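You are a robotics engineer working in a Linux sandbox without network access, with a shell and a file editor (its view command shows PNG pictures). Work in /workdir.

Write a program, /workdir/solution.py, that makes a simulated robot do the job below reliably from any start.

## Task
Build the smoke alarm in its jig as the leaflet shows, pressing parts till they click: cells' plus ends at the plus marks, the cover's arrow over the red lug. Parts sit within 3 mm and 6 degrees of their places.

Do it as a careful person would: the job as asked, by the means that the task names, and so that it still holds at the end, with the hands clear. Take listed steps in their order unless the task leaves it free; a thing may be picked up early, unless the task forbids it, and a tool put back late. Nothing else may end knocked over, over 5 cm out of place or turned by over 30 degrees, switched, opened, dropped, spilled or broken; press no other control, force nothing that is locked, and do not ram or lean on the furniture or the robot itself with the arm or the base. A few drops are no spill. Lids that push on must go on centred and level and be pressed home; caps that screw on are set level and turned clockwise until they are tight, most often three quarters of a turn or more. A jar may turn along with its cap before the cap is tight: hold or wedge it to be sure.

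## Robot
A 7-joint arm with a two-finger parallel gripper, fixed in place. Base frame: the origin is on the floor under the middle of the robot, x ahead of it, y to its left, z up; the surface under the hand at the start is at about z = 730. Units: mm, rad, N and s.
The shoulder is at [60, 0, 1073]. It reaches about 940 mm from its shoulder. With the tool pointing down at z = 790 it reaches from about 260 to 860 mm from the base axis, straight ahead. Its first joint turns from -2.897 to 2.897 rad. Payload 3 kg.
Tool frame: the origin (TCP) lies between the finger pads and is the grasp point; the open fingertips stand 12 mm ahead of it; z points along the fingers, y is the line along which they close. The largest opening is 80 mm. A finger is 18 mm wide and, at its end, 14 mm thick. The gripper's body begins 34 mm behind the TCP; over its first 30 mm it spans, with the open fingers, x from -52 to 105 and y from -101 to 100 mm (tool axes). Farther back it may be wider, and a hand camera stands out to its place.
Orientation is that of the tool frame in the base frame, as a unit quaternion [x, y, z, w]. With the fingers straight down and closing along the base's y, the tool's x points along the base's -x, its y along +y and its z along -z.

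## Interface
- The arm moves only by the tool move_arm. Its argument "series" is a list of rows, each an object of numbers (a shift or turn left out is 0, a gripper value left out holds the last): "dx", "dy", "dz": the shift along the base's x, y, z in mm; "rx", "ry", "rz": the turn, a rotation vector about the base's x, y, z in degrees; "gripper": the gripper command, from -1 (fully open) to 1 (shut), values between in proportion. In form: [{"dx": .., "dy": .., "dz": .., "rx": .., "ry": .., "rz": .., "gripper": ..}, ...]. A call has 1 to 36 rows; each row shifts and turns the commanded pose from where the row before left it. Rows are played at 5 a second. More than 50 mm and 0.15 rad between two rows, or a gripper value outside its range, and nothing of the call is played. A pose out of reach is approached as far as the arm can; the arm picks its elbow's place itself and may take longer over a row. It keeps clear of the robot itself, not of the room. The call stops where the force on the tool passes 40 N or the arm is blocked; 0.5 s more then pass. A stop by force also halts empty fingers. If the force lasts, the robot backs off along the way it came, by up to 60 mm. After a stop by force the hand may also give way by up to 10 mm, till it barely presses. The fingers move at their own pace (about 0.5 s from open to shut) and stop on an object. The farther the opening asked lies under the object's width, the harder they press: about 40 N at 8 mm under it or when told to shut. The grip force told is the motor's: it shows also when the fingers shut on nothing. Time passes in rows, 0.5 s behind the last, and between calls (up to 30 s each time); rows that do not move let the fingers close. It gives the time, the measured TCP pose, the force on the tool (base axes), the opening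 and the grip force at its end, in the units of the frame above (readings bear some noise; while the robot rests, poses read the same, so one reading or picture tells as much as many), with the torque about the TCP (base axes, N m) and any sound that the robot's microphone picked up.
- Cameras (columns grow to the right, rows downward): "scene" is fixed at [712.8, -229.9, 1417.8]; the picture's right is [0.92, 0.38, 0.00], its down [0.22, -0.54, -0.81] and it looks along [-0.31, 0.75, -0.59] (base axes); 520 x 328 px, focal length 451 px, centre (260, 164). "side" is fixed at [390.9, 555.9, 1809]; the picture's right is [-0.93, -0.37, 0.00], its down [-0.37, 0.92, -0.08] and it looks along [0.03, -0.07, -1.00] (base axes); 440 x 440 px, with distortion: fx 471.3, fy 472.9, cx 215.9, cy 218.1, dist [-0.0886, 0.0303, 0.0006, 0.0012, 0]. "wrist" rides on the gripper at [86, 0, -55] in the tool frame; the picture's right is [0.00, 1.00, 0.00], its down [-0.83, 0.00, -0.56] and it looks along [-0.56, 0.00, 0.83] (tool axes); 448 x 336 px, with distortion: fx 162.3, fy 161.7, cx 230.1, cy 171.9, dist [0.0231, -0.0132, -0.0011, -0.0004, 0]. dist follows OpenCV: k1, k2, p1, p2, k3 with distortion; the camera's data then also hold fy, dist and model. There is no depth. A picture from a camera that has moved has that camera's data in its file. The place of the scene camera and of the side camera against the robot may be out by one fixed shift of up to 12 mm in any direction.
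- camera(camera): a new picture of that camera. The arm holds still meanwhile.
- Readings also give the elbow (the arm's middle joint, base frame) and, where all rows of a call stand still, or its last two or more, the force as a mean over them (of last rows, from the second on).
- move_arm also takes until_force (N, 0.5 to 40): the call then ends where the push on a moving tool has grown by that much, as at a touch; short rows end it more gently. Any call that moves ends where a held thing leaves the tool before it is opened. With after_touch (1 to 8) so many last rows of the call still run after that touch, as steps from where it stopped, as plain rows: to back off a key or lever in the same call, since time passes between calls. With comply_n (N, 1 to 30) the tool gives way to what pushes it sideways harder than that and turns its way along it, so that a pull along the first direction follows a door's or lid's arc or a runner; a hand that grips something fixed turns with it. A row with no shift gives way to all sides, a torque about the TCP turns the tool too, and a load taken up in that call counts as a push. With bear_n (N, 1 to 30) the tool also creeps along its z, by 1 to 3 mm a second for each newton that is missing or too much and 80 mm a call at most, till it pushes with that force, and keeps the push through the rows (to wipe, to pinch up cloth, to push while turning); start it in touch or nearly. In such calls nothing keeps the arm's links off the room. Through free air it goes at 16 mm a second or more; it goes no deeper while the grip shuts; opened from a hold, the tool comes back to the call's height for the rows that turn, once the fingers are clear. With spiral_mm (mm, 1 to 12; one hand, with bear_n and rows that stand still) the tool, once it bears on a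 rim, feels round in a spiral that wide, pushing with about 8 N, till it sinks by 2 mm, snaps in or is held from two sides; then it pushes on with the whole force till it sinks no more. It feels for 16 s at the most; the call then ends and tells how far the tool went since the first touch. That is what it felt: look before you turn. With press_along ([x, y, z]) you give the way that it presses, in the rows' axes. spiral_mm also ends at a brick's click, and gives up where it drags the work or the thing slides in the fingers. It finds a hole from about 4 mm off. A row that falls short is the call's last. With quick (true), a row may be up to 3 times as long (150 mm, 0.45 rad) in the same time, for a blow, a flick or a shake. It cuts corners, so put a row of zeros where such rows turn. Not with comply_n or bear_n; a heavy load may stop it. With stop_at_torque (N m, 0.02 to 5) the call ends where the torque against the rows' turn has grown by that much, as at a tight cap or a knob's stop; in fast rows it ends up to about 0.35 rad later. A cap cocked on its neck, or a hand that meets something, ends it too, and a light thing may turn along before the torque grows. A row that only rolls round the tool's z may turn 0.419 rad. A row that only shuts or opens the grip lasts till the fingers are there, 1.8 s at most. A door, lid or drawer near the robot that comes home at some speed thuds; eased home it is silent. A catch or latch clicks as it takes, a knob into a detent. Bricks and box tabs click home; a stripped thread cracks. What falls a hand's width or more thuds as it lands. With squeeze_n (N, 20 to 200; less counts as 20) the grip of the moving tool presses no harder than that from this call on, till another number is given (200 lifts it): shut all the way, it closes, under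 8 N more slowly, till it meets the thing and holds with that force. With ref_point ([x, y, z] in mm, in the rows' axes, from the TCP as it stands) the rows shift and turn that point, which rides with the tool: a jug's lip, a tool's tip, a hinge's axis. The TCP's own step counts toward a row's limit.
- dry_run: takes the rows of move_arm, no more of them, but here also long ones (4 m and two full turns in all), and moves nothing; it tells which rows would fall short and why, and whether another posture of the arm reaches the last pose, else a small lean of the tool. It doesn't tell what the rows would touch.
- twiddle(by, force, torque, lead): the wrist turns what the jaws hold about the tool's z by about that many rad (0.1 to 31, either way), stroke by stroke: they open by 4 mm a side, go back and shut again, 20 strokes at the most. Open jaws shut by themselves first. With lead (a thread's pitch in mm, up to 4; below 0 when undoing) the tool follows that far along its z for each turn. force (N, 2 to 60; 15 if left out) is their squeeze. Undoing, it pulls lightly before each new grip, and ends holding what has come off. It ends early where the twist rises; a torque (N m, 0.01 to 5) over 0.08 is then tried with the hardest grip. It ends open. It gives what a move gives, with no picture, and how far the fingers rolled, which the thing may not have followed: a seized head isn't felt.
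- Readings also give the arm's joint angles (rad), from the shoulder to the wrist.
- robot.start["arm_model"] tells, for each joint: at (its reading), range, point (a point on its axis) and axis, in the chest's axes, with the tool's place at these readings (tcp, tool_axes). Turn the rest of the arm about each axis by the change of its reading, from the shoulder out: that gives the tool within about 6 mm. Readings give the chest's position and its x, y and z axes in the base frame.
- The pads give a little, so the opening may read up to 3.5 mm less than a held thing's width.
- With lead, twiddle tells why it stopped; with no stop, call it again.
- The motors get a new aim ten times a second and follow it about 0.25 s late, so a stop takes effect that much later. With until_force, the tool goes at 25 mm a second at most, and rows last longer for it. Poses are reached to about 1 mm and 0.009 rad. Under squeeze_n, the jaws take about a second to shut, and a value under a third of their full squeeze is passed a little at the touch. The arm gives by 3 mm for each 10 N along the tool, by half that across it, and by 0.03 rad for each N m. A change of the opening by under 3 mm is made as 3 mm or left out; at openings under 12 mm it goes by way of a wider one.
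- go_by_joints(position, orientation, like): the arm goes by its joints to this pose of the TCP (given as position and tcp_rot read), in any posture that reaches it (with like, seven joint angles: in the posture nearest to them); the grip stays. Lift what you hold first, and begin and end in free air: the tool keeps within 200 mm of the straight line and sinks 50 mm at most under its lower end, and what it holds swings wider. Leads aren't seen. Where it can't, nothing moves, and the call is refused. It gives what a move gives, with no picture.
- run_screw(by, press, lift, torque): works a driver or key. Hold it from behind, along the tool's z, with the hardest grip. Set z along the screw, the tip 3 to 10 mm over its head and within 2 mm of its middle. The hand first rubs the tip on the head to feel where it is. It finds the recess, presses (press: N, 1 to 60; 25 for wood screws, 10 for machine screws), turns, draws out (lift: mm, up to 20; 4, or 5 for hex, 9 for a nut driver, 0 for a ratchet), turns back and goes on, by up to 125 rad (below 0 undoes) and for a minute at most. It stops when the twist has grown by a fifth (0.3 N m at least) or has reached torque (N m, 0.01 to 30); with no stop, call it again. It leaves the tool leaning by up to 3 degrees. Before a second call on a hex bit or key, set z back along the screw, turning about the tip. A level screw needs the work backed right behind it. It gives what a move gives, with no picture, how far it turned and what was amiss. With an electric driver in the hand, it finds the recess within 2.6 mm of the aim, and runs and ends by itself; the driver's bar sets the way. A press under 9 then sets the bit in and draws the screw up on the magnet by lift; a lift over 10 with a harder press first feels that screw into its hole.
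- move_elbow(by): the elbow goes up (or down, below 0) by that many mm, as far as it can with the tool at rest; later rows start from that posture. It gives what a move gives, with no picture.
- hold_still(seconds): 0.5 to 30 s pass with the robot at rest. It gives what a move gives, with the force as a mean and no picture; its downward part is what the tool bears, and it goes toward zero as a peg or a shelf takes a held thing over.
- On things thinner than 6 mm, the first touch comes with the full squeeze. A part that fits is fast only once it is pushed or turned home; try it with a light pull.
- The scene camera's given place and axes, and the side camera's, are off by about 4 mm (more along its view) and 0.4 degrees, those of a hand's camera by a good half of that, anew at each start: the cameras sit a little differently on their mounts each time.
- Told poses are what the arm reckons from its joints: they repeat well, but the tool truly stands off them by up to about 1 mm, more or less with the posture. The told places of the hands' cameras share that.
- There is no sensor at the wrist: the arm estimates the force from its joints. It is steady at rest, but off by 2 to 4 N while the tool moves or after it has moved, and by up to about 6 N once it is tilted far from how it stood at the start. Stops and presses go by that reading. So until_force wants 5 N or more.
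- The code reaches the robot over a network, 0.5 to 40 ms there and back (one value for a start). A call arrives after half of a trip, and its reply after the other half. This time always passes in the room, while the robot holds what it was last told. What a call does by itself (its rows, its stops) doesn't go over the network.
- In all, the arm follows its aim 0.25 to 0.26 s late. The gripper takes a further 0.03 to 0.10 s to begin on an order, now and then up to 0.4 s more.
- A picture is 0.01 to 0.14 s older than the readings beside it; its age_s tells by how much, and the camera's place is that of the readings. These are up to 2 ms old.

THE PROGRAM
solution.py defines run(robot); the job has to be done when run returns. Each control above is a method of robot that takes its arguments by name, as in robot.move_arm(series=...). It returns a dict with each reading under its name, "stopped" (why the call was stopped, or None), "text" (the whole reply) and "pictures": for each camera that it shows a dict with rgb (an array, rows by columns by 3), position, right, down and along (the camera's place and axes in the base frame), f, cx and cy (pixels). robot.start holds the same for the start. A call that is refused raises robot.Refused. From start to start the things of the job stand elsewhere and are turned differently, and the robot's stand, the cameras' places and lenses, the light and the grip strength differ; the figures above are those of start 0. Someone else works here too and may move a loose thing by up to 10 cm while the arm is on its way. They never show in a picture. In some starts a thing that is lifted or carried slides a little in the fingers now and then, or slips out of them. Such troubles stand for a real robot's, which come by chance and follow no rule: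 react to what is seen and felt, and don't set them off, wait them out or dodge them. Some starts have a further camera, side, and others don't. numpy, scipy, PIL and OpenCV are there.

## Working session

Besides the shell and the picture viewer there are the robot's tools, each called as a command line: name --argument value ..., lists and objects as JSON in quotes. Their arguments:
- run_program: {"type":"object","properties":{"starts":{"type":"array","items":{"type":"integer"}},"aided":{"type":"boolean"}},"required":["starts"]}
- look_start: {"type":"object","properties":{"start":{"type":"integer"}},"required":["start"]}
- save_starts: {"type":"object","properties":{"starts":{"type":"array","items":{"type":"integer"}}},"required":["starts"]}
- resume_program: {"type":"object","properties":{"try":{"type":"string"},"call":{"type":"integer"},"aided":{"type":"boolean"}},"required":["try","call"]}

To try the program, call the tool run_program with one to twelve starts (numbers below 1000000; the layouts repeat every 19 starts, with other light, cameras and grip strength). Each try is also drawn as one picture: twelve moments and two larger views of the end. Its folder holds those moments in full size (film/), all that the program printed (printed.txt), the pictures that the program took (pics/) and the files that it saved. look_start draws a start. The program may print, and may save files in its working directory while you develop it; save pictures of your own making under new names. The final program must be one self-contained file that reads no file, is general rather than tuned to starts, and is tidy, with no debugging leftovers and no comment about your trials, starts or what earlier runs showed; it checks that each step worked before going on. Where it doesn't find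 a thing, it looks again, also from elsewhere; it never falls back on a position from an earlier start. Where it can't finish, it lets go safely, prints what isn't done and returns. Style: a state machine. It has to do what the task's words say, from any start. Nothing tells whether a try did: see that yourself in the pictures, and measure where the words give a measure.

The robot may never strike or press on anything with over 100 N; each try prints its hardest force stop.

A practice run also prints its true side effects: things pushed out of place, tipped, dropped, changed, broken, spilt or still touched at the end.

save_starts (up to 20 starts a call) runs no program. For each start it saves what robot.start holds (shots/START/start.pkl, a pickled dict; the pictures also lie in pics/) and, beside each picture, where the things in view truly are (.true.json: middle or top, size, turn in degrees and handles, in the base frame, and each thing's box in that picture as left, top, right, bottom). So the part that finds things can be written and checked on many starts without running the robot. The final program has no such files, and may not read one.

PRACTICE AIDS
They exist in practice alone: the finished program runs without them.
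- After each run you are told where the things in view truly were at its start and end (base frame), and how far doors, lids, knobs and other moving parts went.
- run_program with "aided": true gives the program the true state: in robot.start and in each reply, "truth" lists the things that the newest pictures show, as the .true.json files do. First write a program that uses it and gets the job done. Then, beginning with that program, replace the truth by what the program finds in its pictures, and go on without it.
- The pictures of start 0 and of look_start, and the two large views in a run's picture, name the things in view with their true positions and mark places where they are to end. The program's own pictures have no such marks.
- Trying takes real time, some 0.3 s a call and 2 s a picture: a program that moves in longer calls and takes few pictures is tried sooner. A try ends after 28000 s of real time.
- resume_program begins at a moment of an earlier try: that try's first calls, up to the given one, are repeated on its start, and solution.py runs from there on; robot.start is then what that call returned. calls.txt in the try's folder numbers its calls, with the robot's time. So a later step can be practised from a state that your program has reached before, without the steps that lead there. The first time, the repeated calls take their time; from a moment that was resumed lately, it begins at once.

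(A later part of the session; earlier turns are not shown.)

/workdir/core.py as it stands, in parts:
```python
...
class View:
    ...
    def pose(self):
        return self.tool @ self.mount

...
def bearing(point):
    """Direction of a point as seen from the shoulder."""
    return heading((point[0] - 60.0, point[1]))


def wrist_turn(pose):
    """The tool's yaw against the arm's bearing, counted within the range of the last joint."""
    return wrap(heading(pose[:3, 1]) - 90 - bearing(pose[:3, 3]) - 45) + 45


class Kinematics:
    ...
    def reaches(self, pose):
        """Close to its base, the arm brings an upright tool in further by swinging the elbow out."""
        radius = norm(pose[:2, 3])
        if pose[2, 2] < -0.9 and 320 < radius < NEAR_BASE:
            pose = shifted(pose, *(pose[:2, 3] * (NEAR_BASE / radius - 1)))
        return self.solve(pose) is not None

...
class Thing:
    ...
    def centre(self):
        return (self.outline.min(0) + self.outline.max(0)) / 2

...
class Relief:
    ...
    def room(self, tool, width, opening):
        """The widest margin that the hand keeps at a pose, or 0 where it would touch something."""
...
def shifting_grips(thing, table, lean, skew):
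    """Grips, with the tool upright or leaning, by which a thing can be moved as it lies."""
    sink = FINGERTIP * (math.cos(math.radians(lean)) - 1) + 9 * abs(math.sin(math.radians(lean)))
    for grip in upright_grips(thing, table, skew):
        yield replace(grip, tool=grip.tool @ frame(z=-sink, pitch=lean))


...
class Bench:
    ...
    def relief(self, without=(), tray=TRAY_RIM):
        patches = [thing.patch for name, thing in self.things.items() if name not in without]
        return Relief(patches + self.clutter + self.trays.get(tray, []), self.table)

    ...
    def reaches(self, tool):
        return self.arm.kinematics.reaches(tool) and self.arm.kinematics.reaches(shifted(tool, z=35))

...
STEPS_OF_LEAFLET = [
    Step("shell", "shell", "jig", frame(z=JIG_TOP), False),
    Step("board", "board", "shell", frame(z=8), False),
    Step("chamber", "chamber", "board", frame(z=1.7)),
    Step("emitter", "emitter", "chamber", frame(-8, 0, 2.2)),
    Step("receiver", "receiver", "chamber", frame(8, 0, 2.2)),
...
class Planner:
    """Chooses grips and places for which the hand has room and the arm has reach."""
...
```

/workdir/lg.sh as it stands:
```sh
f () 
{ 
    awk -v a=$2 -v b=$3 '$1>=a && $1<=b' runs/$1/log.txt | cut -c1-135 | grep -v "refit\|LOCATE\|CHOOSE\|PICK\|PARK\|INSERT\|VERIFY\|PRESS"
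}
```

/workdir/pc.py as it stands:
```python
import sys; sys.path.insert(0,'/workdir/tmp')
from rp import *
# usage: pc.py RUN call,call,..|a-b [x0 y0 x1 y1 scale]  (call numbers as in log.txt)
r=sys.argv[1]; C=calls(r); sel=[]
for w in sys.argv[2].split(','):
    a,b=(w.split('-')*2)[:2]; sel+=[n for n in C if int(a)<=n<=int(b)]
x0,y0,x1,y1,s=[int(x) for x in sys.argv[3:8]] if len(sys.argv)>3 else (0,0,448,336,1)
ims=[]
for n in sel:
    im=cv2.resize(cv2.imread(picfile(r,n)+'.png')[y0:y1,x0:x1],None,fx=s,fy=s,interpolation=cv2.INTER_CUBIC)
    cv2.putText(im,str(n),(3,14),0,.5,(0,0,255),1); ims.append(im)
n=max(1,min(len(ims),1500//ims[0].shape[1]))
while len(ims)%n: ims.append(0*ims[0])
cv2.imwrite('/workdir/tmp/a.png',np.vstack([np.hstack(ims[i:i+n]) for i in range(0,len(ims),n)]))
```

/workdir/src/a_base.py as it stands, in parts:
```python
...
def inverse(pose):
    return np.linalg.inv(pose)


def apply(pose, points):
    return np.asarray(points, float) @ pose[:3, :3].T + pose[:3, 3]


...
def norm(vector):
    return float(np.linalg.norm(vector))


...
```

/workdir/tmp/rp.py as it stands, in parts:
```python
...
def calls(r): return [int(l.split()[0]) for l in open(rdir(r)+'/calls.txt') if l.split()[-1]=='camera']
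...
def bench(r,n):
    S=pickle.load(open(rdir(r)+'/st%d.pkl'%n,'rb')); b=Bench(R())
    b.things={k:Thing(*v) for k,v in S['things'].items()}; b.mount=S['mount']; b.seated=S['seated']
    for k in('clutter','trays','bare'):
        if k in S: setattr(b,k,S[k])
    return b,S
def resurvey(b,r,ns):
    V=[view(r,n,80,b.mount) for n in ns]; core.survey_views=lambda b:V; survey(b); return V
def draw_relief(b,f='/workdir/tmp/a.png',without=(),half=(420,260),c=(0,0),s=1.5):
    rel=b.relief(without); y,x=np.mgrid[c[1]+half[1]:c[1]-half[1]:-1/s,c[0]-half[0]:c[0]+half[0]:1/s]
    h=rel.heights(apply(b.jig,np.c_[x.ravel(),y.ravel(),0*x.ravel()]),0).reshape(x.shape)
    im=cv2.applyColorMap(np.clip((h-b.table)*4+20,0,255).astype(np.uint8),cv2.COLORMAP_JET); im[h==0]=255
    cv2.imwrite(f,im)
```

```bash
cd /workdir; tail -5 runs/035_start67/log.txt | cut -c1-150; ls runs/035_start67 | head -30; cat runs/035_start67/printed.txt | tail; tail -4 runs/035_start67/calls.txt; python3 sm.py 035 | cut -c1-400
```

```text
135    refit shell 0.94 [0.72 0.34 0.00 | -0.5 0.0 0.0] 
135    refit board 0.83 [0.15 0.64 0.00 | -0.2 0.0 0.0] 
135    verify board 0.85 [0.13 0.60 0.41 | -0.2 -0.2 0.2] truth d[ 1.1  0.5 -0.7] yaw -46.0 tilt 0 z[748.0, 767.0]
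135 >> board: seated
135 SURVEY chamber t202 p43 q3 -0.0
calls.txt
clutter35.npz
film
film.png
log.txt
pics
printed.txt
solution.py
st102.pkl
st135.pkl
st19.pkl
st35.pkl
st68.pkl
138 207.2 s move_arm
139 207.3 s camera
140 209.2 s move_arm
141 209.2 s camera
== 035_start59
   shell 68 survey@19 hand@53 0.85 [2.3, 1.1, -0.7, 0.3, -0.3, 2.1]
   chamber 158 survey@105
   emitter 224 park@177
   receiver 310 park@242 park@265
   pipe 383 park@329
   radio 443 park@398
   screen 547 hops2
   first cell 634 hand@606 0.81 [0.2, 2.2, 0.9, -0.8, 0.2, 2.8]
   second cell 697 survey@634
   cap 837 press@819
== 035_start60
   shell 68 survey@19 hand@53 0.80 [-2.4, 1.3, -0.5, 0.1, 0.0, -2.0]
   board 129 park@89
   chamber 185 survey@129
   emitter 305 park@203 survey@215 park@246 press@290
   receiver 403 park@324 park@349 press@387
   pipe 509 park@422 park@450
   radio 611 park@528 park@555 hops1
   screen 701 hops1
   second cell 848 survey@786
== 035_start61
   shell 70 survey@19
   chamber 163 survey@108
   emitter 251 park@182 park@206
   receiver 351 park@268 park@293 press@335
   pipe 450 park@370 park@397
   radio 510 park@466
   horn 561 press@543
   cover 794 press@775
   cap 886 press@868
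== 035_start62
   shell 71 survey@19 hand@53 0.79 [-1.9, 0.0, -0.7, -0.2, -0.0, 1.6]
   chamber 158 survey@107
   emitter 244 park@175 park@202
   receiver 334 park@260 park@287
   pipe 414 park@354
   radio 507 park@433 park@460
   screen 763 <<screen: it does not go into its seat>> hops24 recover@695 park@696 hops1
   cover 946 survey@888 hand@922 0.95 [0.3, 1.0, 0.7, -0.1, 0.2, 2.9] hand@925 0.97 [-0.1, -0.1, 1.7, 0.1, -0.2, 11.7]
   END press@981 STOP@996 stopped in row 2: F passed its limit press@1003 STOP@1016 stopped in row 2: F passed its limit press@1023 STOP@1037 stopped in row 2: F passed its limit press@1044 STOP@1059 stopped in row 2: F passed its limit <<button: it is not in its seat>> survey@1072 search@1094 search@1160
== 035_start63
   shell 69 survey@19 hand@53 0.84 [2.6, 0.1, -0.6, -0.2, 0.1, -2.1]
   emitter 235 park@160 park@187
   receiver 299 park@253
   pipe 368 park@317
   radio 697 park@387 park@414 park@441 park@468 park@495 <<radio: the fingers met something on the way down>> recover@514 survey@517 search@539 STOP@582 out of reach, approached as far as the arm can [0.1, 0.5, <<radio: the fingers met something on the way down>> recover@583 survey@586 park@622 park@647 press@681
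   horn 749 press@733
   first cell 898 park@847
   cover 1019 survey@943 press@1002
== 035_start64
   shell 68 survey@19 hand@50 0.83 [-1.9, 1.6, -1.0, 0.5, -0.1, -1.4]
   emitter 234 park@160 park@187
   receiver 322 park@248 park@274
   pipe 418 park@341 park@364 STOP@411 stopped in row 3: F passed its limit
   radio 514 park@437 park@465
   horn 554 hand@533 0.72 [2.1, -0.1, -1.6, 0.5, 6.4, -0.0]
   cap 904 <<cap: there is no room to take it>> recover@818 survey@821 park@856
== 035_start65
   shell 73 survey@21 hand@55 0.81 [2.1, -0.1, -0.9, -0.5, -0.3, -1.6]
   chamber 169 survey@111
   emitter 263 park@188 hand@214 0.92 [-0.9, -0.5, -1.9, -0.0, -0.6, -0.1] park@215
   receiver 357 park@282 park@309
   pipe 474 park@376 park@399
   radio 582 park@490 park@517 press@563
   horn 632 press@614
   screen 673 hand@650 0.39 [0.0, 0.0, 0.0, 0.0, 0.0, 0.0]
   cap 932 press@916
== 035_start66
   shell 69 survey@19
   chamber 156 press@139
   emitter 242 park@175 park@197
   receiver 332 park@261 park@289
   pipe 398 park@350 STOP@392 stopped in row 2: F passed its limit
   radio 490 park@417 park@441
   lid 633 park@588
   first cell 682 score@639 0.61
   second cell 749 survey@682
   cover 794 hops1
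== 035_start67
   shell 68 survey@19 hand@53 0.76 [1.8, 0.3, -0.1, 0.2, -0.2, 1.6]
   board 135 STOP@86 stopped in row 8: the held thing left the tool; the commanded <<board: it slipped out of the fingers>> recover@86 search@89
   END survey@135
== 035_start68
   shell 126 survey@19 <<shell: it has moved>> recover@49 survey@52 hand@84 0.93 [2.8, 1.0, 0.7, -0.5, -0.2, 2.4] park@85 hand@111 0.86 [-2.3, -1.0, -1.6, -1.0, -0.2, 2.1]
   chamber 221 survey@158 press@201
   emitter 311 park@240 park@267
   receiver 401 park@330 park@354
   pipe 479 park@420
   radio 568 park@495 park@522
   horn 626 press@606
   screen 689 hops3
   cover 888 survey@817 press@870
   cap 979 press@962
== 035_start69
   shell 71 survey@19 hand@53 0.76 [3.3, -1.1, -1.0, -0.5, -0.0, -2.8]
   chamber 177 survey@106 press@155
   emitter 289 survey@181 STOP@213 stopped in row 1: F passed its limit park@216 park@242
   receiver 379 park@308 park@335
   pipe 455 park@397
   radio 553 park@474 park@497 press@533
   screen 822 <<screen: it does not go into its seat>> hops24 recover@744 park@745 hops3
   second cell 957 STOP@950 stopped in row 2: F passed its limit
   cover 1014 press@992
   cap 1101 hops2
== 035_start71
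   shell 67 survey@19 hand@53 0.78 [2.1, -0.7, -1.1, -0.7, 0.2, -1.4]
   chamber 184 survey@103 park@135
   emitter 275 park@203 park@230
   receiver 364 park@294 park@321
   pipe 441 park@383
   radio 513 park@456 press@495
   horn 575 survey@517
   lid 677 press@655
```

```bash
cd /workdir; free -m; cat /sys/fs/cgroup/memory.max /sys/fs/cgroup/memory.events /sys/fs/cgroup/memory.peak 2>/dev/null; dmesg 2>/dev/null | tail -5; ls -la --time-style=full-iso runs/035_start67 runs/035_start67/pics | tail -8; ls -la --time-style=full-iso runs/035_start67 | head -14; df -h /workdir /tmp | cat; du -sh runs; nproc
```

```text
               total        used        free      shared  buff/cache   available
Mem:            3984         377        3603          13         233        3607
Swap:              0           0           0
-rw-r--r-- 1 agent agent    274 1970-01-01 00:00:00.000000000 +0000 160_wrist.json
-rw-r--r-- 1 agent agent 205142 1970-01-01 00:00:00.000000000 +0000 160_wrist.png
-rw-r--r-- 1 agent agent    272 1970-01-01 00:00:00.000000000 +0000 162_wrist.json
-rw-r--r-- 1 agent agent 199550 1970-01-01 00:00:00.000000000 +0000 162_wrist.png
-rw-r--r-- 1 agent agent    274 1970-01-01 00:00:00.000000000 +0000 165_wrist.json
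-rw-r--r-- 1 agent agent 195620 1970-01-01 00:00:00.000000000 +0000 165_wrist.png
-rw-r--r-- 1 agent agent    275 1970-01-01 00:00:00.000000000 +0000 167_wrist.json
-rw-r--r-- 1 agent agent 194903 1970-01-01 00:00:00.000000000 +0000 167_wrist.png
total 1628
drwxr-xr-x  4 agent agent    4096 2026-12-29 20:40:58.782466832 +0000 .
drwxr-xr-x 90 agent agent    4096 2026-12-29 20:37:20.654457632 +0000 ..
-rw-r--r--  1 agent agent    2685 1970-01-01 00:00:00.000000000 +0000 calls.txt
-rw-r--r--  1 agent agent    5359 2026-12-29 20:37:46.634458727 +0000 clutter35.npz
drwxr-xr-x  2 agent agent    4096 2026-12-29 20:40:58.766466831 +0000 film
-rw-r--r--  1 agent agent 1542627 1970-01-01 00:00:00.000000000 +0000 film.png
-rw-r--r--  1 agent agent    2833 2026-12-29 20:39:56.562464208 +0000 log.txt
drwxr-xr-x  2 agent agent    4096 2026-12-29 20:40:03.524175267 +0000 pics
-rw-r--r--  1 agent agent       0 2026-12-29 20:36:53.926811516 +0000 printed.txt
-rw-r--r--  1 agent agent      66 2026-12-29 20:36:53.647543086 +0000 solution.py
-rw-r--r--  1 agent agent   18945 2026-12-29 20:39:14.650015679 +0000 st102.pkl
-rw-r--r--  1 agent agent   19110 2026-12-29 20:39:56.567503781 +0000 st135.pkl
-rw-r--r--  1 agent agent     564 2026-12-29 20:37:12.529635582 +0000 st19.pkl
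Filesystem      Size  Used Avail Use% Mounted on
/dev/vda        252G  3.7G   78G   5% /
/dev/vda        252G  3.7G   78G   5% /
2.2G	runs
2
```

```bash
cd /workdir; . ./lg.sh; f 035_start62 555 1075 | cut -c1-140 | awk '!/feel True/ || ++n<10 || $1>690'
```

```text
557    hand 0.55 [-0.4  0.6 -0.4] [ 0.2 -0.9  0. ] w 43.7 [0.55] truth d[0.1 0.9 0.7] yaw 93.0 tilt 0 z[730.0, 757.0]
560    hand 0.55 [0. 0. 0.] [0. 0. 0.] w 43.7 [0.42 0.55] truth d[-0.3  1.1  0.4] yaw 113.0 tilt 1 z[770.0, 797.0]
565    feel True z 784.7 dz 10.9 F [-1. -0. -1.]
569    feel True z 784.7 dz 10.9 F [-1. -0.  0.]
575    feel True z 784.8 dz 11.0 F [-1.  1. -0.]
581    feel True z 784.6 dz 10.8 F [ 0.  1. -0.]
587    feel True z 784.8 dz 11.0 F [-1. -1.  0.]
593    feel True z 784.4 dz 10.6 F [-1. -1.  1.]
599    feel True z 784.7 dz 10.9 F [-1. -1.  1.]
605    feel True z 784.7 dz 10.9 F [-1.  0.  0.]
611    feel True z 785.0 dz 11.2 F [-0.  1.  0.]
691    feel True z 784.4 dz 10.6 F [-0. -0.  0.]
695    feel True z 784.2 dz 10.4 F [-0. -1.  1.]
695 >> screen: it does not go into its seat
695 RECOVER screen t852 p122 q3 0.3
698    hand 0.48 [0. 0. 0.] [0. 0. 0.] w 43.3 [0.44 0.48] truth d[-0.2  0.8  0.8] yaw 99.0 tilt 2 z[758.0, 786.0]
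699    feel False z 757.4 dz -16.4 F [0. 0. 0.]
700    feel True z 754.1 dz -19.7 F [ 0.  1. -0.]
712    [405.83 395.74 729.70 | 1.9 0.0 0.0] 0.75 truth d[0.2 0.2 0.1] yaw 100.0 tilt 0 z[730.0, 757.0]
712    lean None w 44.6
719    moved False 0.80 truth d[0.2 0.2 0.1] yaw 100.0 tilt 0 z[730.0, 757.0]
720    feel False z 755.0 dz -18.8 F [-1.  0.  0.]
725    hand 0.50 [-0.1  0.8  0.2] [ 0.2 -0.2  0. ] w 43.3 [0.5] truth d[0.1 0.2 1.3] yaw 100.0 tilt 0 z[730.0, 757.0]
728    hand 0.49 [0. 0. 0.] [0. 0. 0.] w 43.3 [0.39 0.49] truth d[0.5 0.6 0.3] yaw 115.0 tilt 0 z[771.0, 798.0]
735    feel True z 785.5 dz 10.3 F [ 1. -1.  1.]
741    feel True z 774.8 dz -0.4 F [ 0. -2.  1.]
751    feel True z 788.5 dz 0.4 F [ 1.  0. -0.]
757    pushed 20 dz 0.0
763    verify screen 0.74 [-0.63 1.09 1.50 | 60.0 -1.7 1.1] truth d[-0.6  0.6 -1.1] yaw 121.0 tilt 0 z[750.0, 777.0]
763 >> screen: seated
767    [542.94 289.58 729.70 | 3.1 0.0 0.0] 0.94 truth d[1.1 0.4 0.4] yaw -163.0 tilt 0 z[730.0, 742.0]
767    lean None w 44.6
775    moved False 0.95 truth d[1.1 0.4 0.4] yaw -163.0 tilt 0 z[730.0, 742.0]
776    feel False z 748.3 dz -39.8 F [ 1.  1. -2.]
781    hand 0.96 [-0.3  0.7 -0.4] [-0.  -0.6  0.1] w 42.5 [0.96] truth d[-0.3  1.   0. ] yaw -163.0 tilt 0 z[730.0, 743.0]
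784    hand 0.99 [0. 0. 0.] [0. 0. 0.] w 42.5 [0.99 0.99] truth d[-0.2  1.2  0.3] yaw -150.0 tilt 0 z[788.0, 801.0]
791    feel True z 792.3 dz 1.4 F [ 1. -1.  3.]
795     heard snap F [-0.2, -1.3, 14.6]
796    pushed 21 dz 0.3
804    verify lid 0.84 [0.47 0.18 -0.37 | -0.1 -0.2 2.6] truth d[0.3 1.2 0.8] yaw -150.0 tilt 0 z[773.0, 785.0]
804 >> lid: seated
810    [126.33 566.56 736.32 | 106.0 90.0 0.0] 0.73 truth d[-0.3  0.4  0.7] yaw 106.0 tilt 0 z[730.0, 744.0]
810    lean None w 50.0
814    moved False 0.77 truth d[-0.3  0.4  0.7] yaw 106.0 tilt 0 z[730.0, 744.0]
815    feel False z 747.0 dz -43.9 F [ 0. -1. -0.]
820    hand 0.71 [0.  0.1 0.2] [0.  0.  0.1] w 49.6 [0.71] truth d[-0.4  0.5  0.9] yaw 106.0 tilt 0 z[730.0, 744.0]
823    hand 0.82 [0. 0. 0.] [0. 0. 0.] w 49.6 [0.8  0.82] truth d[0.  0.5 1.5] yaw -44.0 tilt 0 z[763.0, 777.0]
825    feel False z 768.2 dz -22.7 F [ 0. -0. -1.]
833     heard snap F [-0.2, -1.5, 0.1]
833    feel True z 769.1 dz 0.6 F [-0. -2.  0.]
834    pushed 38 dz 0.6
840    verify first cell 0.67 [-0.38 -0.98 0.28 | -0.0 0.2 -0.8] truth d[ 1.3  1.4 -0.1] yaw -44.0 tilt 1 z[743.0, 757.0]
840 >> first cell: seated
846    [197.20 523.43 742.39 | -135.6 89.7 180.0] 0.68 truth d[-0.2  0.6  0.6] yaw 45.0 tilt 0 z[736.0, 750.0]
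846    lean None w 50.0
854    moved False 0.81 truth d[-0.2  0.6  0.6] yaw 45.0 tilt 0 z[736.0, 750.0]
855    feel False z 752.3 dz -16.2 F [ 0. -1. -1.]
860    hand 0.84 [-0.1  1.  -0.8] [ 0.  -0.1  0.1] w 49.6 [0.84] truth d[-0.4  0.2 -0.2] yaw 45.0 tilt 0 z[736.0, 750.0]
863    hand 0.80 [0. 0. 0.] [0. 0. 0.] w 49.6 [0.73 0.8 ] truth d[-0.1  0.3  0.4] yaw -43.0 tilt 1 z[761.0, 776.0]
870    feel False z 766.8 dz -1.7 F [2. 0. 2.]
878    feel True z 769.2 dz 0.7 F [ 1. -1.  0.]
881     heard snap F [-3.0, -6.1, 13.3]
882    pushed 38 dz 0.8
888    verify second cell 0.62 [0.66 -1.20 -0.21 | -0.0 0.2 -0.3] truth d[1.5 1.6 1. ] yaw -44.0 tilt 23 z[741.0, 760.0]
888 >> second cell: seated
888 SURVEY cover t1084 p155 q3 -0.0
904     missing []
908    [665.96 357.80 729.70 | -128.4 0.0 0.0] 0.77 truth d[1.  1.2 0.5] yaw -128.0 tilt 0 z[730.0, 773.0]
908    lean None w 53.2
916    moved False 0.71 truth d[1.  1.2 0.5] yaw -128.0 tilt 0 z[730.0, 773.0]
917    feel False z 773.7 dz 5.2 F [ 0. -0. -0.]
922    hand 0.95 [0.3 1.  0.7] [-0.1  0.2  2.9] w 53.3 [0.95] truth d[0.  1.3 1.3] yaw -128.0 tilt 0 z[730.0, 774.0]
925    hand 0.97 [-0.1 -0.1  1.7] [ 0.1 -0.2 11.7] w 53.3 [0.17 0.97] truth d[-1.   1.5  1. ] yaw -39.0 tilt 0 z[766.0, 810.0]
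932    feel True z 794.1 dz 1.2 F [ 0. -1. -1.]
937     heard snap F [-2.1, -4.4, 16.5]
938    pushed 21 dz -0.1
938    off [0.5 0.3]
938    centred [0.5 0.3] [ 4. -0. -1.]
946    verify cover 0.69 [-0.32 -1.10 0.15 | -2.4 0.2 -0.3] truth d[0.1 1.2 0.7] yaw -26.0 tilt 0 z[747.0, 791.0]
946 >> cover: seated
950    [378.05 299.89 729.70 | 1.3 0.0 0.0] 0.92 truth d[-0.   0.1  0.1] yaw 109.0 tilt 0 z[730.0, 743.0]
950    lean None w 16.2
956    moved False 0.97 truth d[-0.   0.1  0.1] yaw 109.0 tilt 0 z[730.0, 743.0]
957    feel False z 748.7 dz -44.2 F [0. 1. 0.]
962    hand 0.75 [-0.3  0.8 -0.3] [ 0.1 -0.2 -0. ] w 14.4 [0.75] truth d[-0.3 -0.1  0.8] yaw 109.0 tilt 0 z[730.0, 743.0]
965    hand 0.81 [0. 0. 0.] [0. 0. 0.] w 14.4 [0.81 0.8 ] truth d[-0.   1.   0.7] yaw 107.0 tilt 0 z[792.0, 805.0]
972    feel True z 794.6 dz -0.0 F [1. 2. 0.]
978    pushed 21 dz -0.0
986    feel True z 801.0 dz 0.5 F [ 1.  0. -1.]
996     STOP stopped in row 2: the force on the tool passed its limit at 42 N (the readings are from after the stop); the c [0.2, -0.4,
997    pushed 38 dz 0.2
1003    verify button 0.68 [0.25 -0.71 -0.28 | 43.7 0.6 -0.8] truth d[0.3 1.2 0.2] yaw 107.0 tilt 0 z[776.0, 789.0]
1006    feel True z 801.0 dz 0.5 F [ 2. -0. -0.]
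1016     STOP stopped in row 2: the force on the tool passed its limit at 41 N (the readings are from after the stop); the c [-0.6, -3.
1017    pushed 38 dz 0.4
1023    verify button 0.67 [0.37 0.45 -0.43 | 42.7 0.6 -0.4] truth d[0.6 1.5 0.4] yaw 107.0 tilt 0 z[776.0, 789.0]
1027    feel True z 800.8 dz 0.3 F [ 2. -1.  1.]
1037     STOP stopped in row 2: the force on the tool passed its limit at 41 N (the readings are from after the stop); the c [2.1, 0.2,
1038    pushed 38 dz 0.1
1044    verify button 0.67 [1.71 1.36 -0.69 | 45.0 0.9 -0.6] truth d[0.8 0.9 0.6] yaw 106.0 tilt 0 z[776.0, 789.0]
1049    feel True z 801.2 dz 0.7 F [ 0. -2.  1.]
1059     STOP stopped in row 2: the force on the tool passed its limit at 41 N (the readings are from after the stop); the c [-1.1, -3.
1060    pushed 38 dz 0.3
1066    verify button 0.66 [1.99 1.96 -0.34 | 45.0 1.1 -1.0] truth d[0.4 0.7 0.3] yaw 106.0 tilt 0 z[776.0, 789.0]
1066 >> button: it is not in its seat
1072 SURVEY button t1318 p186 q3 0.8
```

```bash
cd /workdir; export OMP_NUM_THREADS=1; sed -n '/^COVER/,/^$/p' src/b_model.py; python3 pc.py 035_start62 922,925,946 60 20 400 320 2
```

```text
COVER = ([disc(72.8, (0, 26.3), "white"), disc(70.9, (26.3, 29.3), "white"), disc(26.6, (29.3, 43.6), "white", traced=False),
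          disc(9.2, (29.3, 33.5), "white", (45.2, -20), 6, traced=False),
          disc(2.7, film(29.3), "red", (-40, -20.5)), disc(10.3, film(29.3), "print", (-45.9, 6.05))]
         + [block((1.5, 3.2), film(29.3), "red", np.add((0, -59.9), polar(1.5, a)), yaw=a) for a in (90, 210, 330)])
```

View /workdir/tmp/a.png

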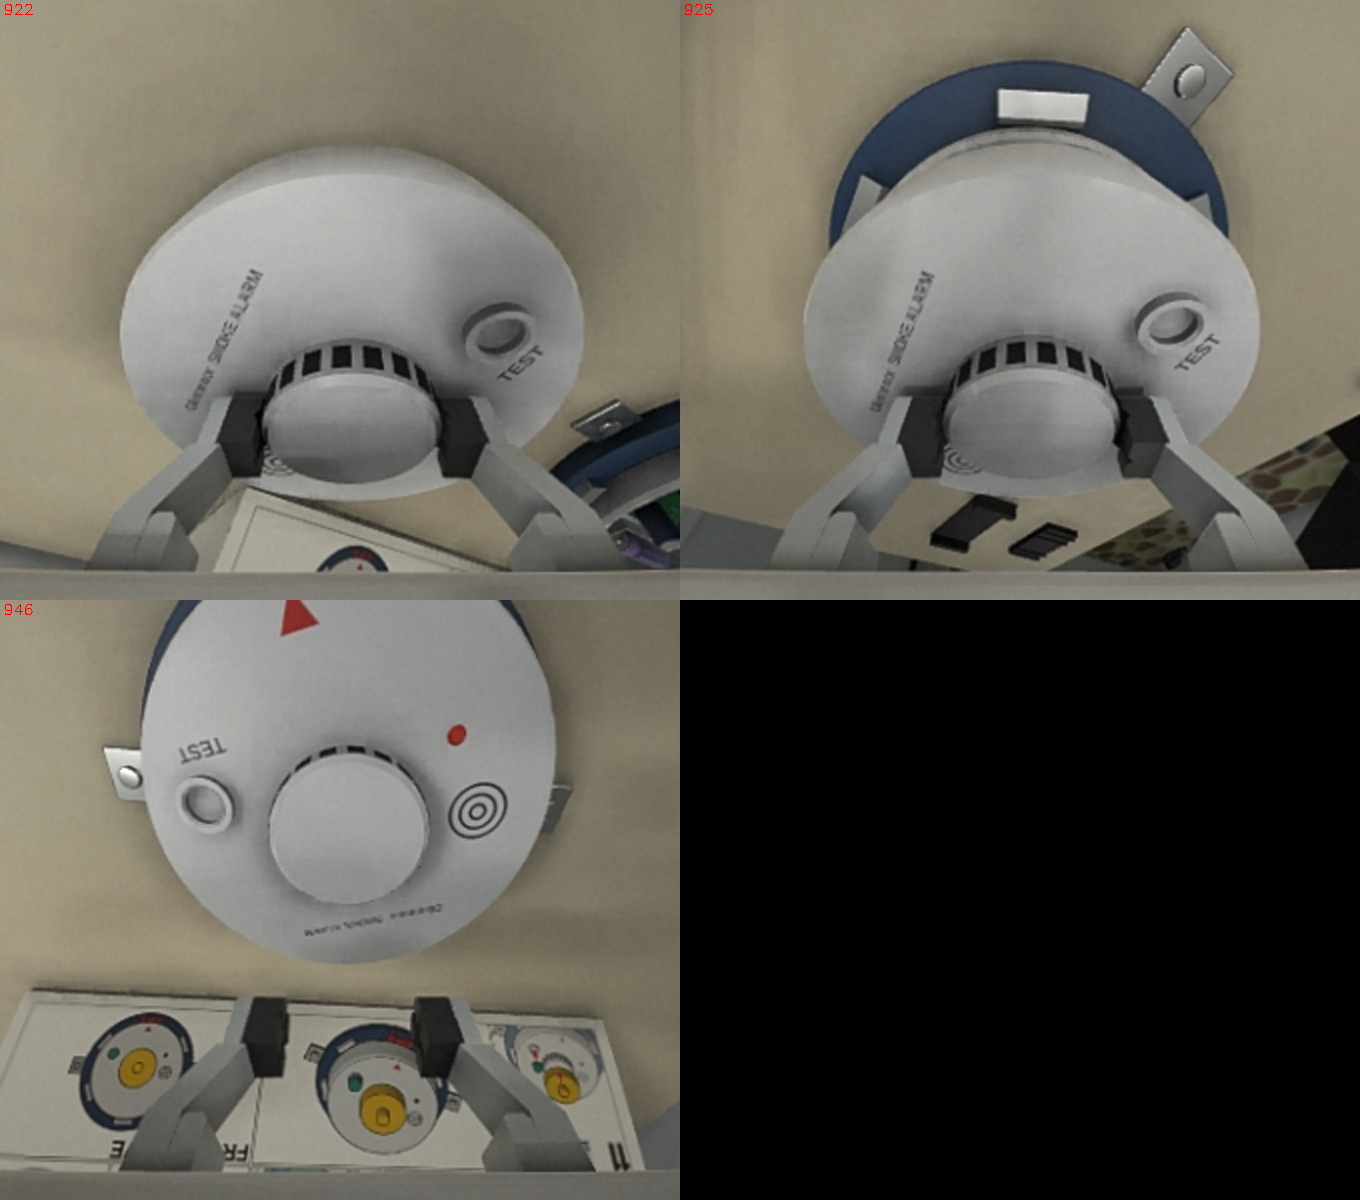

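```bash
cd /workdir; . ./lg.sh; f 035_start69 595 800 | cut -c1-140 | awk '!/feel True/ || ++n<4 || $1>740'; grep -h "refit chamber" runs/035_start69/log.txt | cut -c1-90 | sed -n 4,9p;  grep -h "refit chamber" runs/035_start62/log.txt | cut -c1-90 | sed -n 4,9p; python3 -c "
import json,glob
f=glob.glob('shots/0/pics/*.true.json')[0]; print(open(f).read()[:500])"; echo; f 035_start63 368 700 | grep -v "hand\|feel\|moved" | cut -c1-130
```

```text
600    moved False 0.81 truth d[-0.7  0.2 -0.8] yaw 25.0 tilt 0 z[730.0, 757.0]
601    feel False z 756.0 dz -13.6 F [ 0. -1.  3.]
606    hand 0.44 [-0.2 -0.6 -0.7] [-0.  -0.1  0. ] w 42.8 [0.44] truth d[-0.3  0.2 -0.6] yaw 25.0 tilt 0 z[730.0, 757.0]
609    hand 0.50 [0. 0. 0.] [0. 0. 0.] w 42.8 [0.39 0.5 ] truth d[-0.5  0.  -0.7] yaw 57.0 tilt 0 z[770.0, 797.0]
615    feel True z 785.7 dz 10.5 F [-0. -0.  0.]
621    feel True z 785.8 dz 10.6 F [1. 2. 2.]
627    feel True z 785.6 dz 10.4 F [2. 2. 2.]
744    feel True z 785.7 dz 10.5 F [3. 2. 1.]
744 >> screen: it does not go into its seat
744 RECOVER screen t912 p132 q3 0.3
747    hand 0.47 [0. 0. 0.] [0. 0. 0.] w 42.5 [0.33 0.47] truth d[-0.2 -0.3 -1.1] yaw 15.0 tilt 2 z[757.0, 785.0]
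748    feel False z 758.5 dz -16.7 F [3. 1. 0.]
749    feel True z 756.3 dz -18.9 F [3. 1. 1.]
761    [534.23 494.13 730.60 | 2.8 0.0 0.0] 0.67 truth d[-0.2 -0.2 -0.8] yaw 15.0 tilt 0 z[730.0, 757.0]
761    lean None w 44.6
769    moved False 0.76 truth d[-0.2 -0.2 -0.8] yaw 15.0 tilt 0 z[730.0, 757.0]
770    feel False z 755.6 dz -19.6 F [1. 0. 3.]
775    hand 0.60 [-0.3 -0.3 -0.9] [-0.  -0.7  0. ] w 42.8 [0.6] truth d[-0.6 -0.2 -0.7] yaw 15.0 tilt 0 z[730.0, 757.0]
778    hand 0.48 [0. 0. 0.] [0. 0. 0.] w 42.8 [0.44 0.48] truth d[-0.5 -0.1 -0.6] yaw 56.0 tilt 1 z[770.0, 797.0]
784    feel True z 784.3 dz 9.6 F [1. 0. 2.]
790    feel True z 785.8 dz 11.1 F [1. 1. 1.]
796    feel True z 786.3 dz 11.6 F [ 2. -0.  2.]
455    refit chamber 0.65 [-0.28 0.06 0.00 | 0.2 0.0 0.0] 
553    refit chamber 0.66 [-0.23 0.13 0.00 | 0.1 0.0 0.0] 
588    refit chamber 0.63 [0.01 0.23 0.00 | -0.2 0.0 0.0] 
757    refit chamber 0.49 [-1.04 1.22 0.00 | -0.0 0.0 0.0] 
822    refit chamber 0.42 [-2.31 1.09 0.00 | 0.3 0.0 0.0] 
414    refit chamber 0.66 [-0.21 0.12 0.00 | 0.2 0.0 0.0] 
507    refit chamber 0.69 [-0.08 -0.04 0.00 | 0.7 0.0 0.0] 
539    refit chamber 0.64 [0.32 0.08 0.00 | 1.1 0.0 0.0] 
708    refit chamber 0.57 [0.02 1.00 0.00 | 0.8 0.0 0.0] 
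763    refit chamber 0.61 [0.79 0.04 0.00 | -0.8 0.0 0.0] 
{"time_s": 0.0, "things": [{"name": "alarm shell", "centre": [305.0, 734.0, 738.0], "size": [140.0, 150.0, 16.0], "yaw": -50.0, "tilt": 0, "foot_top_z": [730.0, 746.0], "box": [340, 42, 420, 119]}, {"name": "green circuit board", "centre": [236.0, 602.0, 751.0], "size": [116.0, 58.0, 19.0], "yaw": -32.0, "tilt": 11, "foot_top_z": [730.0, 772.0], "box": [290, -15, 370, 79]}, {"name": "insect screen", "centre": [418.0, 370.0, 743.0], "size": [44.0, 44.0, 27.0], "yaw": -153.0, "tilt": 0, "foot_top_

368    verify pipe 0.82 [0.04 -0.55 -0.29 | 150.0 0.7 1.4] truth d[ 0.2 -0.1  1.2] yaw -35.0 tilt 0 z[750.0, 772.0]
368 >> pipe: seated
372    [663.85 -51.49 735.90 | -167.3 90.0 0.0] 0.86 truth d[0.8 0.2 0.1] yaw 13.0 tilt 90 z[730.0, 743.0]
372    lean 0 w 22.6
399    [659.15 -94.07 735.90 | -160.2 90.0 0.0] 0.84 truth d[0.3 0.1 0.1] yaw 20.0 tilt 90 z[730.0, 743.0]
399    lean 0 w 22.6
426    [667.15 -133.04 735.90 | -163.0 90.0 0.0] 0.89 truth d[ 0.4 -0.4  0.1] yaw 17.0 tilt 90 z[730.0, 743.0]
426    lean 0 w 22.6
453    [644.59 -173.04 735.90 | -152.3 90.0 0.0] 0.85 truth d[0.4 0.2 0.1] yaw 28.0 tilt 90 z[730.0, 743.0]
453    lean 0 w 22.6
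480    [658.81 -212.17 735.90 | -150.4 90.0 5.5] 0.89 truth d[ 0.4 -0.2  0.1] yaw 25.0 tilt 90 z[730.0, 743.0]
480    lean 0 w 22.6
507    [477.42 -135.15 735.90 | -169.3 90.0 0.0] 0.80 truth d[ 0.3 -0.5  0.1] yaw 11.0 tilt 90 z[730.0, 743.0]
507    lean 50.0 w 22.6
514 >> radio: the fingers met something on the way down
514 RECOVER radio t643 p108 q3 0.7
517 SURVEY radio t646 p108 q3 0.7
533     missing []
539 SEARCH radio t681 p118 q3 -0.4
579    [436.68 -215.49 735.90 | 179.7 90.0 0.0] 0.85 truth d[ 0.1 -0.6  0.1] yaw 0.0 tilt 90 z[730.0, 743.0]
579    lean 50.0 w 22.6
582     STOP out of reach, approached as far as the arm can [0.1, 0.5, 1.5] w 31.9
583 >> radio: the fingers met something on the way down
583 RECOVER radio t759 p138 q3 0.7
586 SURVEY radio t762 p138 q3 0.8
602     missing []
608    [436.27 -215.57 735.90 | 179.9 90.0 0.0] 0.84 truth d[ 0.5 -0.5  0.1] yaw 0.0 tilt 90 z[730.0, 743.0]
608    lean 0 w 22.6
634    [398.40 -214.81 735.90 | -169.3 90.0 0.0] 0.86 truth d[0.3 0.1 0.1] yaw 11.0 tilt 90 z[730.0, 743.0]
634    lean 50.0 w 22.6
659    [378.99 -175.99 729.60 | 75.3 0.0 0.0] 0.86 truth d[ 0.  -1.   0.7] yaw 76.0 tilt 0 z[730.0, 750.0]
659    lean None w 12.6
678    pushed 21 dz 1.7
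690     heard snap F [-7.4, -0.2, 23.9]
691    pushed 38 dz 0.9
697    verify radio 0.59 [-0.33 -0.70 1.18 | 178.0 0.2 0.9] truth d[ 0.3 -1.5 -0.2] yaw 90.0 tilt 0 z[750.0, 770.0]
697 >> radio: seated
```

```bash
cd /workdir; . ./lg.sh; awk '$1>=503 && $1<=586' runs/035_start63/log.txt | cut -c1-140 | grep -v refit; cat src/d_kin.py; f 035_start64 800 860 | cut -c1-130;  f 035_start69 175 220 | cut -c1-150
```

```text
507    [477.42 -135.15 735.90 | -169.3 90.0 0.0] 0.80 truth d[ 0.3 -0.5  0.1] yaw 11.0 tilt 90 z[730.0, 743.0]
507 CHOOSE radio t633 p107 q3 -0.4
507    lean 50.0 w 22.6
507 PICK radio t633 p107 q3 -0.4
513    moved False 0.62 truth d[ 0.3 -0.5  0.1] yaw 11.0 tilt 90 z[730.0, 743.0]
514    feel True z 762.5 dz -20.6 F [0. 0. 0.]
514 >> radio: the fingers met something on the way down
514 RECOVER radio t643 p108 q3 0.7
517 SURVEY radio t646 p108 q3 0.7
533     missing []
533 LOCATE radio t664 p116 q3 1.9
539 LOCATE radio t681 p118 q3 -0.4
539 SEARCH radio t681 p118 q3 -0.4
575 LOCATE radio t745 p136 q3 0.5
579    [436.68 -215.49 735.90 | 179.7 90.0 0.0] 0.85 truth d[ 0.1 -0.6  0.1] yaw 0.0 tilt 90 z[730.0, 743.0]
579 CHOOSE radio t753 p138 q3 0.7
579    lean 50.0 w 22.6
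579 PICK radio t753 p138 q3 0.7
582     STOP out of reach, approached as far as the arm can [0.1, 0.5, 1.5] w 31.9
583    feel True z 763.6 dz -19.5 F [-2. -1.  1.]
583 >> radio: the fingers met something on the way down
583 RECOVER radio t759 p138 q3 0.7
586 SURVEY radio t762 p138 q3 0.8

# ---------------------------------------------------------------- the arm's geometry

NEAR_BASE = 400.0


def tool_pose(x, y, z, yaw, lean=0.0):
    """The tool pointing down, its camera looking towards yaw; a positive lean tips its body that way too."""
    return frame(x, y, z, yaw, 180.0 + lean)


def bearing(point):
    """Direction of a point as seen from the shoulder."""
    return heading((point[0] - 60.0, point[1]))


def wrist_turn(pose):
    """The tool's yaw against the arm's bearing, counted within the range of the last joint."""
    return wrap(heading(pose[:3, 1]) - 90 - bearing(pose[:3, 3]) - 45) + 45


class Kinematics:
    """Forward and inverse kinematics from the arm model that the robot tells."""

    def __init__(self, start):
        model = start["arm_model"]
        chest = np.array(start["chest position"], float)
        self.zero = np.array(model["at"], float)
        self.limits = np.array(model["range"], float)
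        self.points = np.array(model["point"], float) + chest
        self.axes = np.array(model["axis"], float)
        self.tool = frame(*(chest + model["tcp"]))
        self.tool[:3, :3] = Rotation.from_matrix(np.array(model["tool_axes"]).T).as_matrix()

    def forward(self, joints):
        """The tool's pose, a point on each joint's axis, and the axes."""
        chain, points, axes = np.eye(4), [], []
        for angle, point, axis in zip(joints - self.zero, self.points, self.axes):
            points.append(apply(chain, point))
            axes.append(chain[:3, :3] @ axis)
            chain = chain @ nudged(np.eye(4), np.r_[0, 0, 0, axis * angle], point)
        return chain @ self.tool, np.array(points), np.array(axes)

    def solve(self, pose, margin=0.06):
        """Joint angles with the elbow upright, or None where the pose is out of reach."""
        azimuth = math.radians(bearing(pose[:3, 3]))
        joints = np.array([azimuth, 0.5, 0.0, 2.2, 0.0, 0.5, -math.radians(wrist_turn(pose))])
        for _ in range(25):
            tool, points, axes = self.forward(joints)
            error = np.r_[(pose[:3, 3] - tool[:3, 3]) / 300, turn_between(tool, pose)]
            if norm(error) < 2e-3:
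                inside = (joints > self.limits[:, 0] + margin) & (joints < self.limits[:, 1] - margin)
                return joints if inside.all() else None
            jacobian = np.vstack([np.cross(axes, tool[:3, 3] - points).T / 300, axes.T])
            jacobian[:, 2] = 0
            step = jacobian.T @ np.linalg.solve(jacobian @ jacobian.T + 1e-3 * np.eye(6), error)
            joints = joints + step * min(1.0, 0.5 / np.abs(step).max())
        return None

    def reaches(self, pose):
        """Close to its base, the arm brings an upright tool in further by swinging the elbow out."""
        radius = norm(pose[:2, 3])
        if pose[2, 2] < -0.9 and 320 < radius < NEAR_BASE:
            pose = shifted(pose, *(pose[:2, 3] * (NEAR_BASE / radius - 1)))
        return self.solve(pose) is not None
802    feel True z 795.5 dz 1.6 F [-1.  1.  1.]
805     heard snap F [-1.9, -2.7, 8.6]
806    pushed 21 dz 0.2
814    verify button 0.67 [0.63 -0.10 0.25 | 59.9 0.7 -0.1] truth d[ 1.9 -0.6  0.5] yaw -109.0 tilt 0 z[776.0, 789.0]
814 >> button: seated
818    [796.86 230.98 729.90 | -0.4 0.0 0.0] 0.97 truth d[ 1.1 -1.   0.1] yaw -70.0 tilt 0 z[730.0, 758.0]
818 >> cap: there is no room to take it
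818 RECOVER cap t1013 p160 q3 0.4
821 SURVEY cap t1017 p160 q3 0.5
837     missing []
841    [797.23 231.17 729.90 | 1.5 0.0 0.0] 0.98 truth d[ 0.8 -1.2  0.1] yaw -70.0 tilt 0 z[730.0, 758.0]
841    lean -25 w 58.9
849    moved False 0.96 truth d[ 0.8 -1.2  0.1] yaw -70.0 tilt 0 z[730.0, 758.0]
850    feel False z 754.0 dz -39.9 F [0. 2. 0.]
855    hand 0.46 [-0.3 -0.6 -1. ] [0.1 0.8 0.7] w 50.8 [0.46] truth d[ 2.3  2.2 -0.7] yaw -74.0 tilt 0 z[730.0, 758.0]
858    hand 0.42 [0. 0. 0.] [0. 0. 0.] w 50.8 [0.4  0.42] truth d[ 2.8  1.7 -0.4] yaw -104.0 tilt 0 z[757.0, 785.0]
859    feel False z 756.8 dz -37.1 F [ 1.  1. -1.]
860    feel True z 753.9 dz -40.0 F [1. 1. 1.]
177    verify chamber 0.80 [-0.21 0.13 0.39 | -0.1 0.7 0.3] truth d[-0.8 -0.3 -0.3] yaw -45.0 tilt 0 z[750.0, 760.0]
177 >> chamber: seated
181 SURVEY emitter t253 p49 q3 0.3
197     missing []
201    [529.89 568.82 734.57 | -110.8 90.0 0.0] 0.78 truth d[ 0.4 -0.2 -0.6] yaw 69.0 tilt 90 z[730.0, 738.0]
201    lean 0 w 17.2
209    moved False 0.64 truth d[ 0.4 -0.2 -0.6] yaw 69.0 tilt 90 z[730.0, 738.0]
210    feel False z 744.5 dz -27.2 F [ 2. -1.  0.]
213     STOP stopped in row 1: the force on the tool passed its limit at 40 N (the readings are from after the stop); the c [2.2, 0.0, 
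215    hand 0.41 [-0.6 -0.4 -1.6] [ 0.  -0.6 -0.2] w 11.2 [0.41] truth d[ 0.6  0.6 -1.1] yaw -67.0 tilt 92 z[730.0, 739.0]
218    hand 0.71 [0. 0. 0.] [0. 0. 0.] w 11.2 [0.56 0.71] truth d[ 0.9 -0.3 -1.5] yaw -112.0 tilt 91 z[757.0, 766.0]
219    feel False z 746.7 dz -25.0 F [3. 2. 2.]
220    feel True z 744.5 dz -27.2 F [2. 2. 2.]
```

```bash
cd /workdir/tmp; export OMP_NUM_THREADS=1; grep -n "can_follow" ../src/*.py; cat > t32.py <<'E'
from rp import *
r='035_start64'; b,S=bench(r,814); 
ns=[c for c in calls(r) if 821<c<=837]; resurvey(b,r,ns)
th=b.things['cap']; print(th.centre,norm(th.centre[:2]),bearing(th.centre), apply(inverse(b.jig),th.centre))
draw_relief(b,half=(300,200),c=(250,0),s=2)
pl=Planner(b,STEPS_OF_LEAFLET[-1],('cap',))
for lean in (0,30,-25,-15):
    o=[]
    for g in shifting_grips(th,b.table,lean,0):
        t=th.pose@g.tool; o.append('%d:%d%s'%(wrist_turn(t),pl.relief.room(t,g.width,g.opening),'R' if b.reaches(t) else ''))
    print(lean,' '.join(o))
E
python3 t32.py
```

```text
../src/e_arm.py:74:    def can_follow(self, *poses):
[797.39107773 231.28320331 743.9       ] 830.2556539908846 17.414067790600644 [411.39211159 -12.45677961  14.        ]
0 -3:0R 11:0R 26:0R 41:0R 56:0R 71:0R 86:0R 101:0R 116:0R 131:0R 146:0R 161:0R 176:0R 191:0R 206:0 221:0 -123:0 -108:0R -93:0R -78:0R -63:0R -48:0R -33:0R -18:0R
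30 -3:0 11:0 26:0 41:0 56:0 71:0 86:0R 101:0R 116:0R 131:0R 146:0R 161:0R 176:0R 191:0 206:0 221:0 -123:0R -108:0R -93:0R -78:0 -63:0 -48:0 -33:0 -18:0
-25 -3:0R 11:0R 26:0R 41:0R 56:0R 71:0R 86:0R 101:0R 116:0 131:0 146:0 161:0 176:0 191:0 206:0 221:0 -123:0 -108:0 -93:0R -78:0R -63:0R -48:0R -33:0R -18:0R
-15 -3:0R 11:0R 26:0R 41:0R 56:0R 71:0R 86:0R 101:0R 116:0R 131:0 146:0 161:0 176:0 191:0 206:0 221:0 -123:0 -108:0 -93:0R -78:0R -63:0R -48:0R -33:0R -18:0R
```

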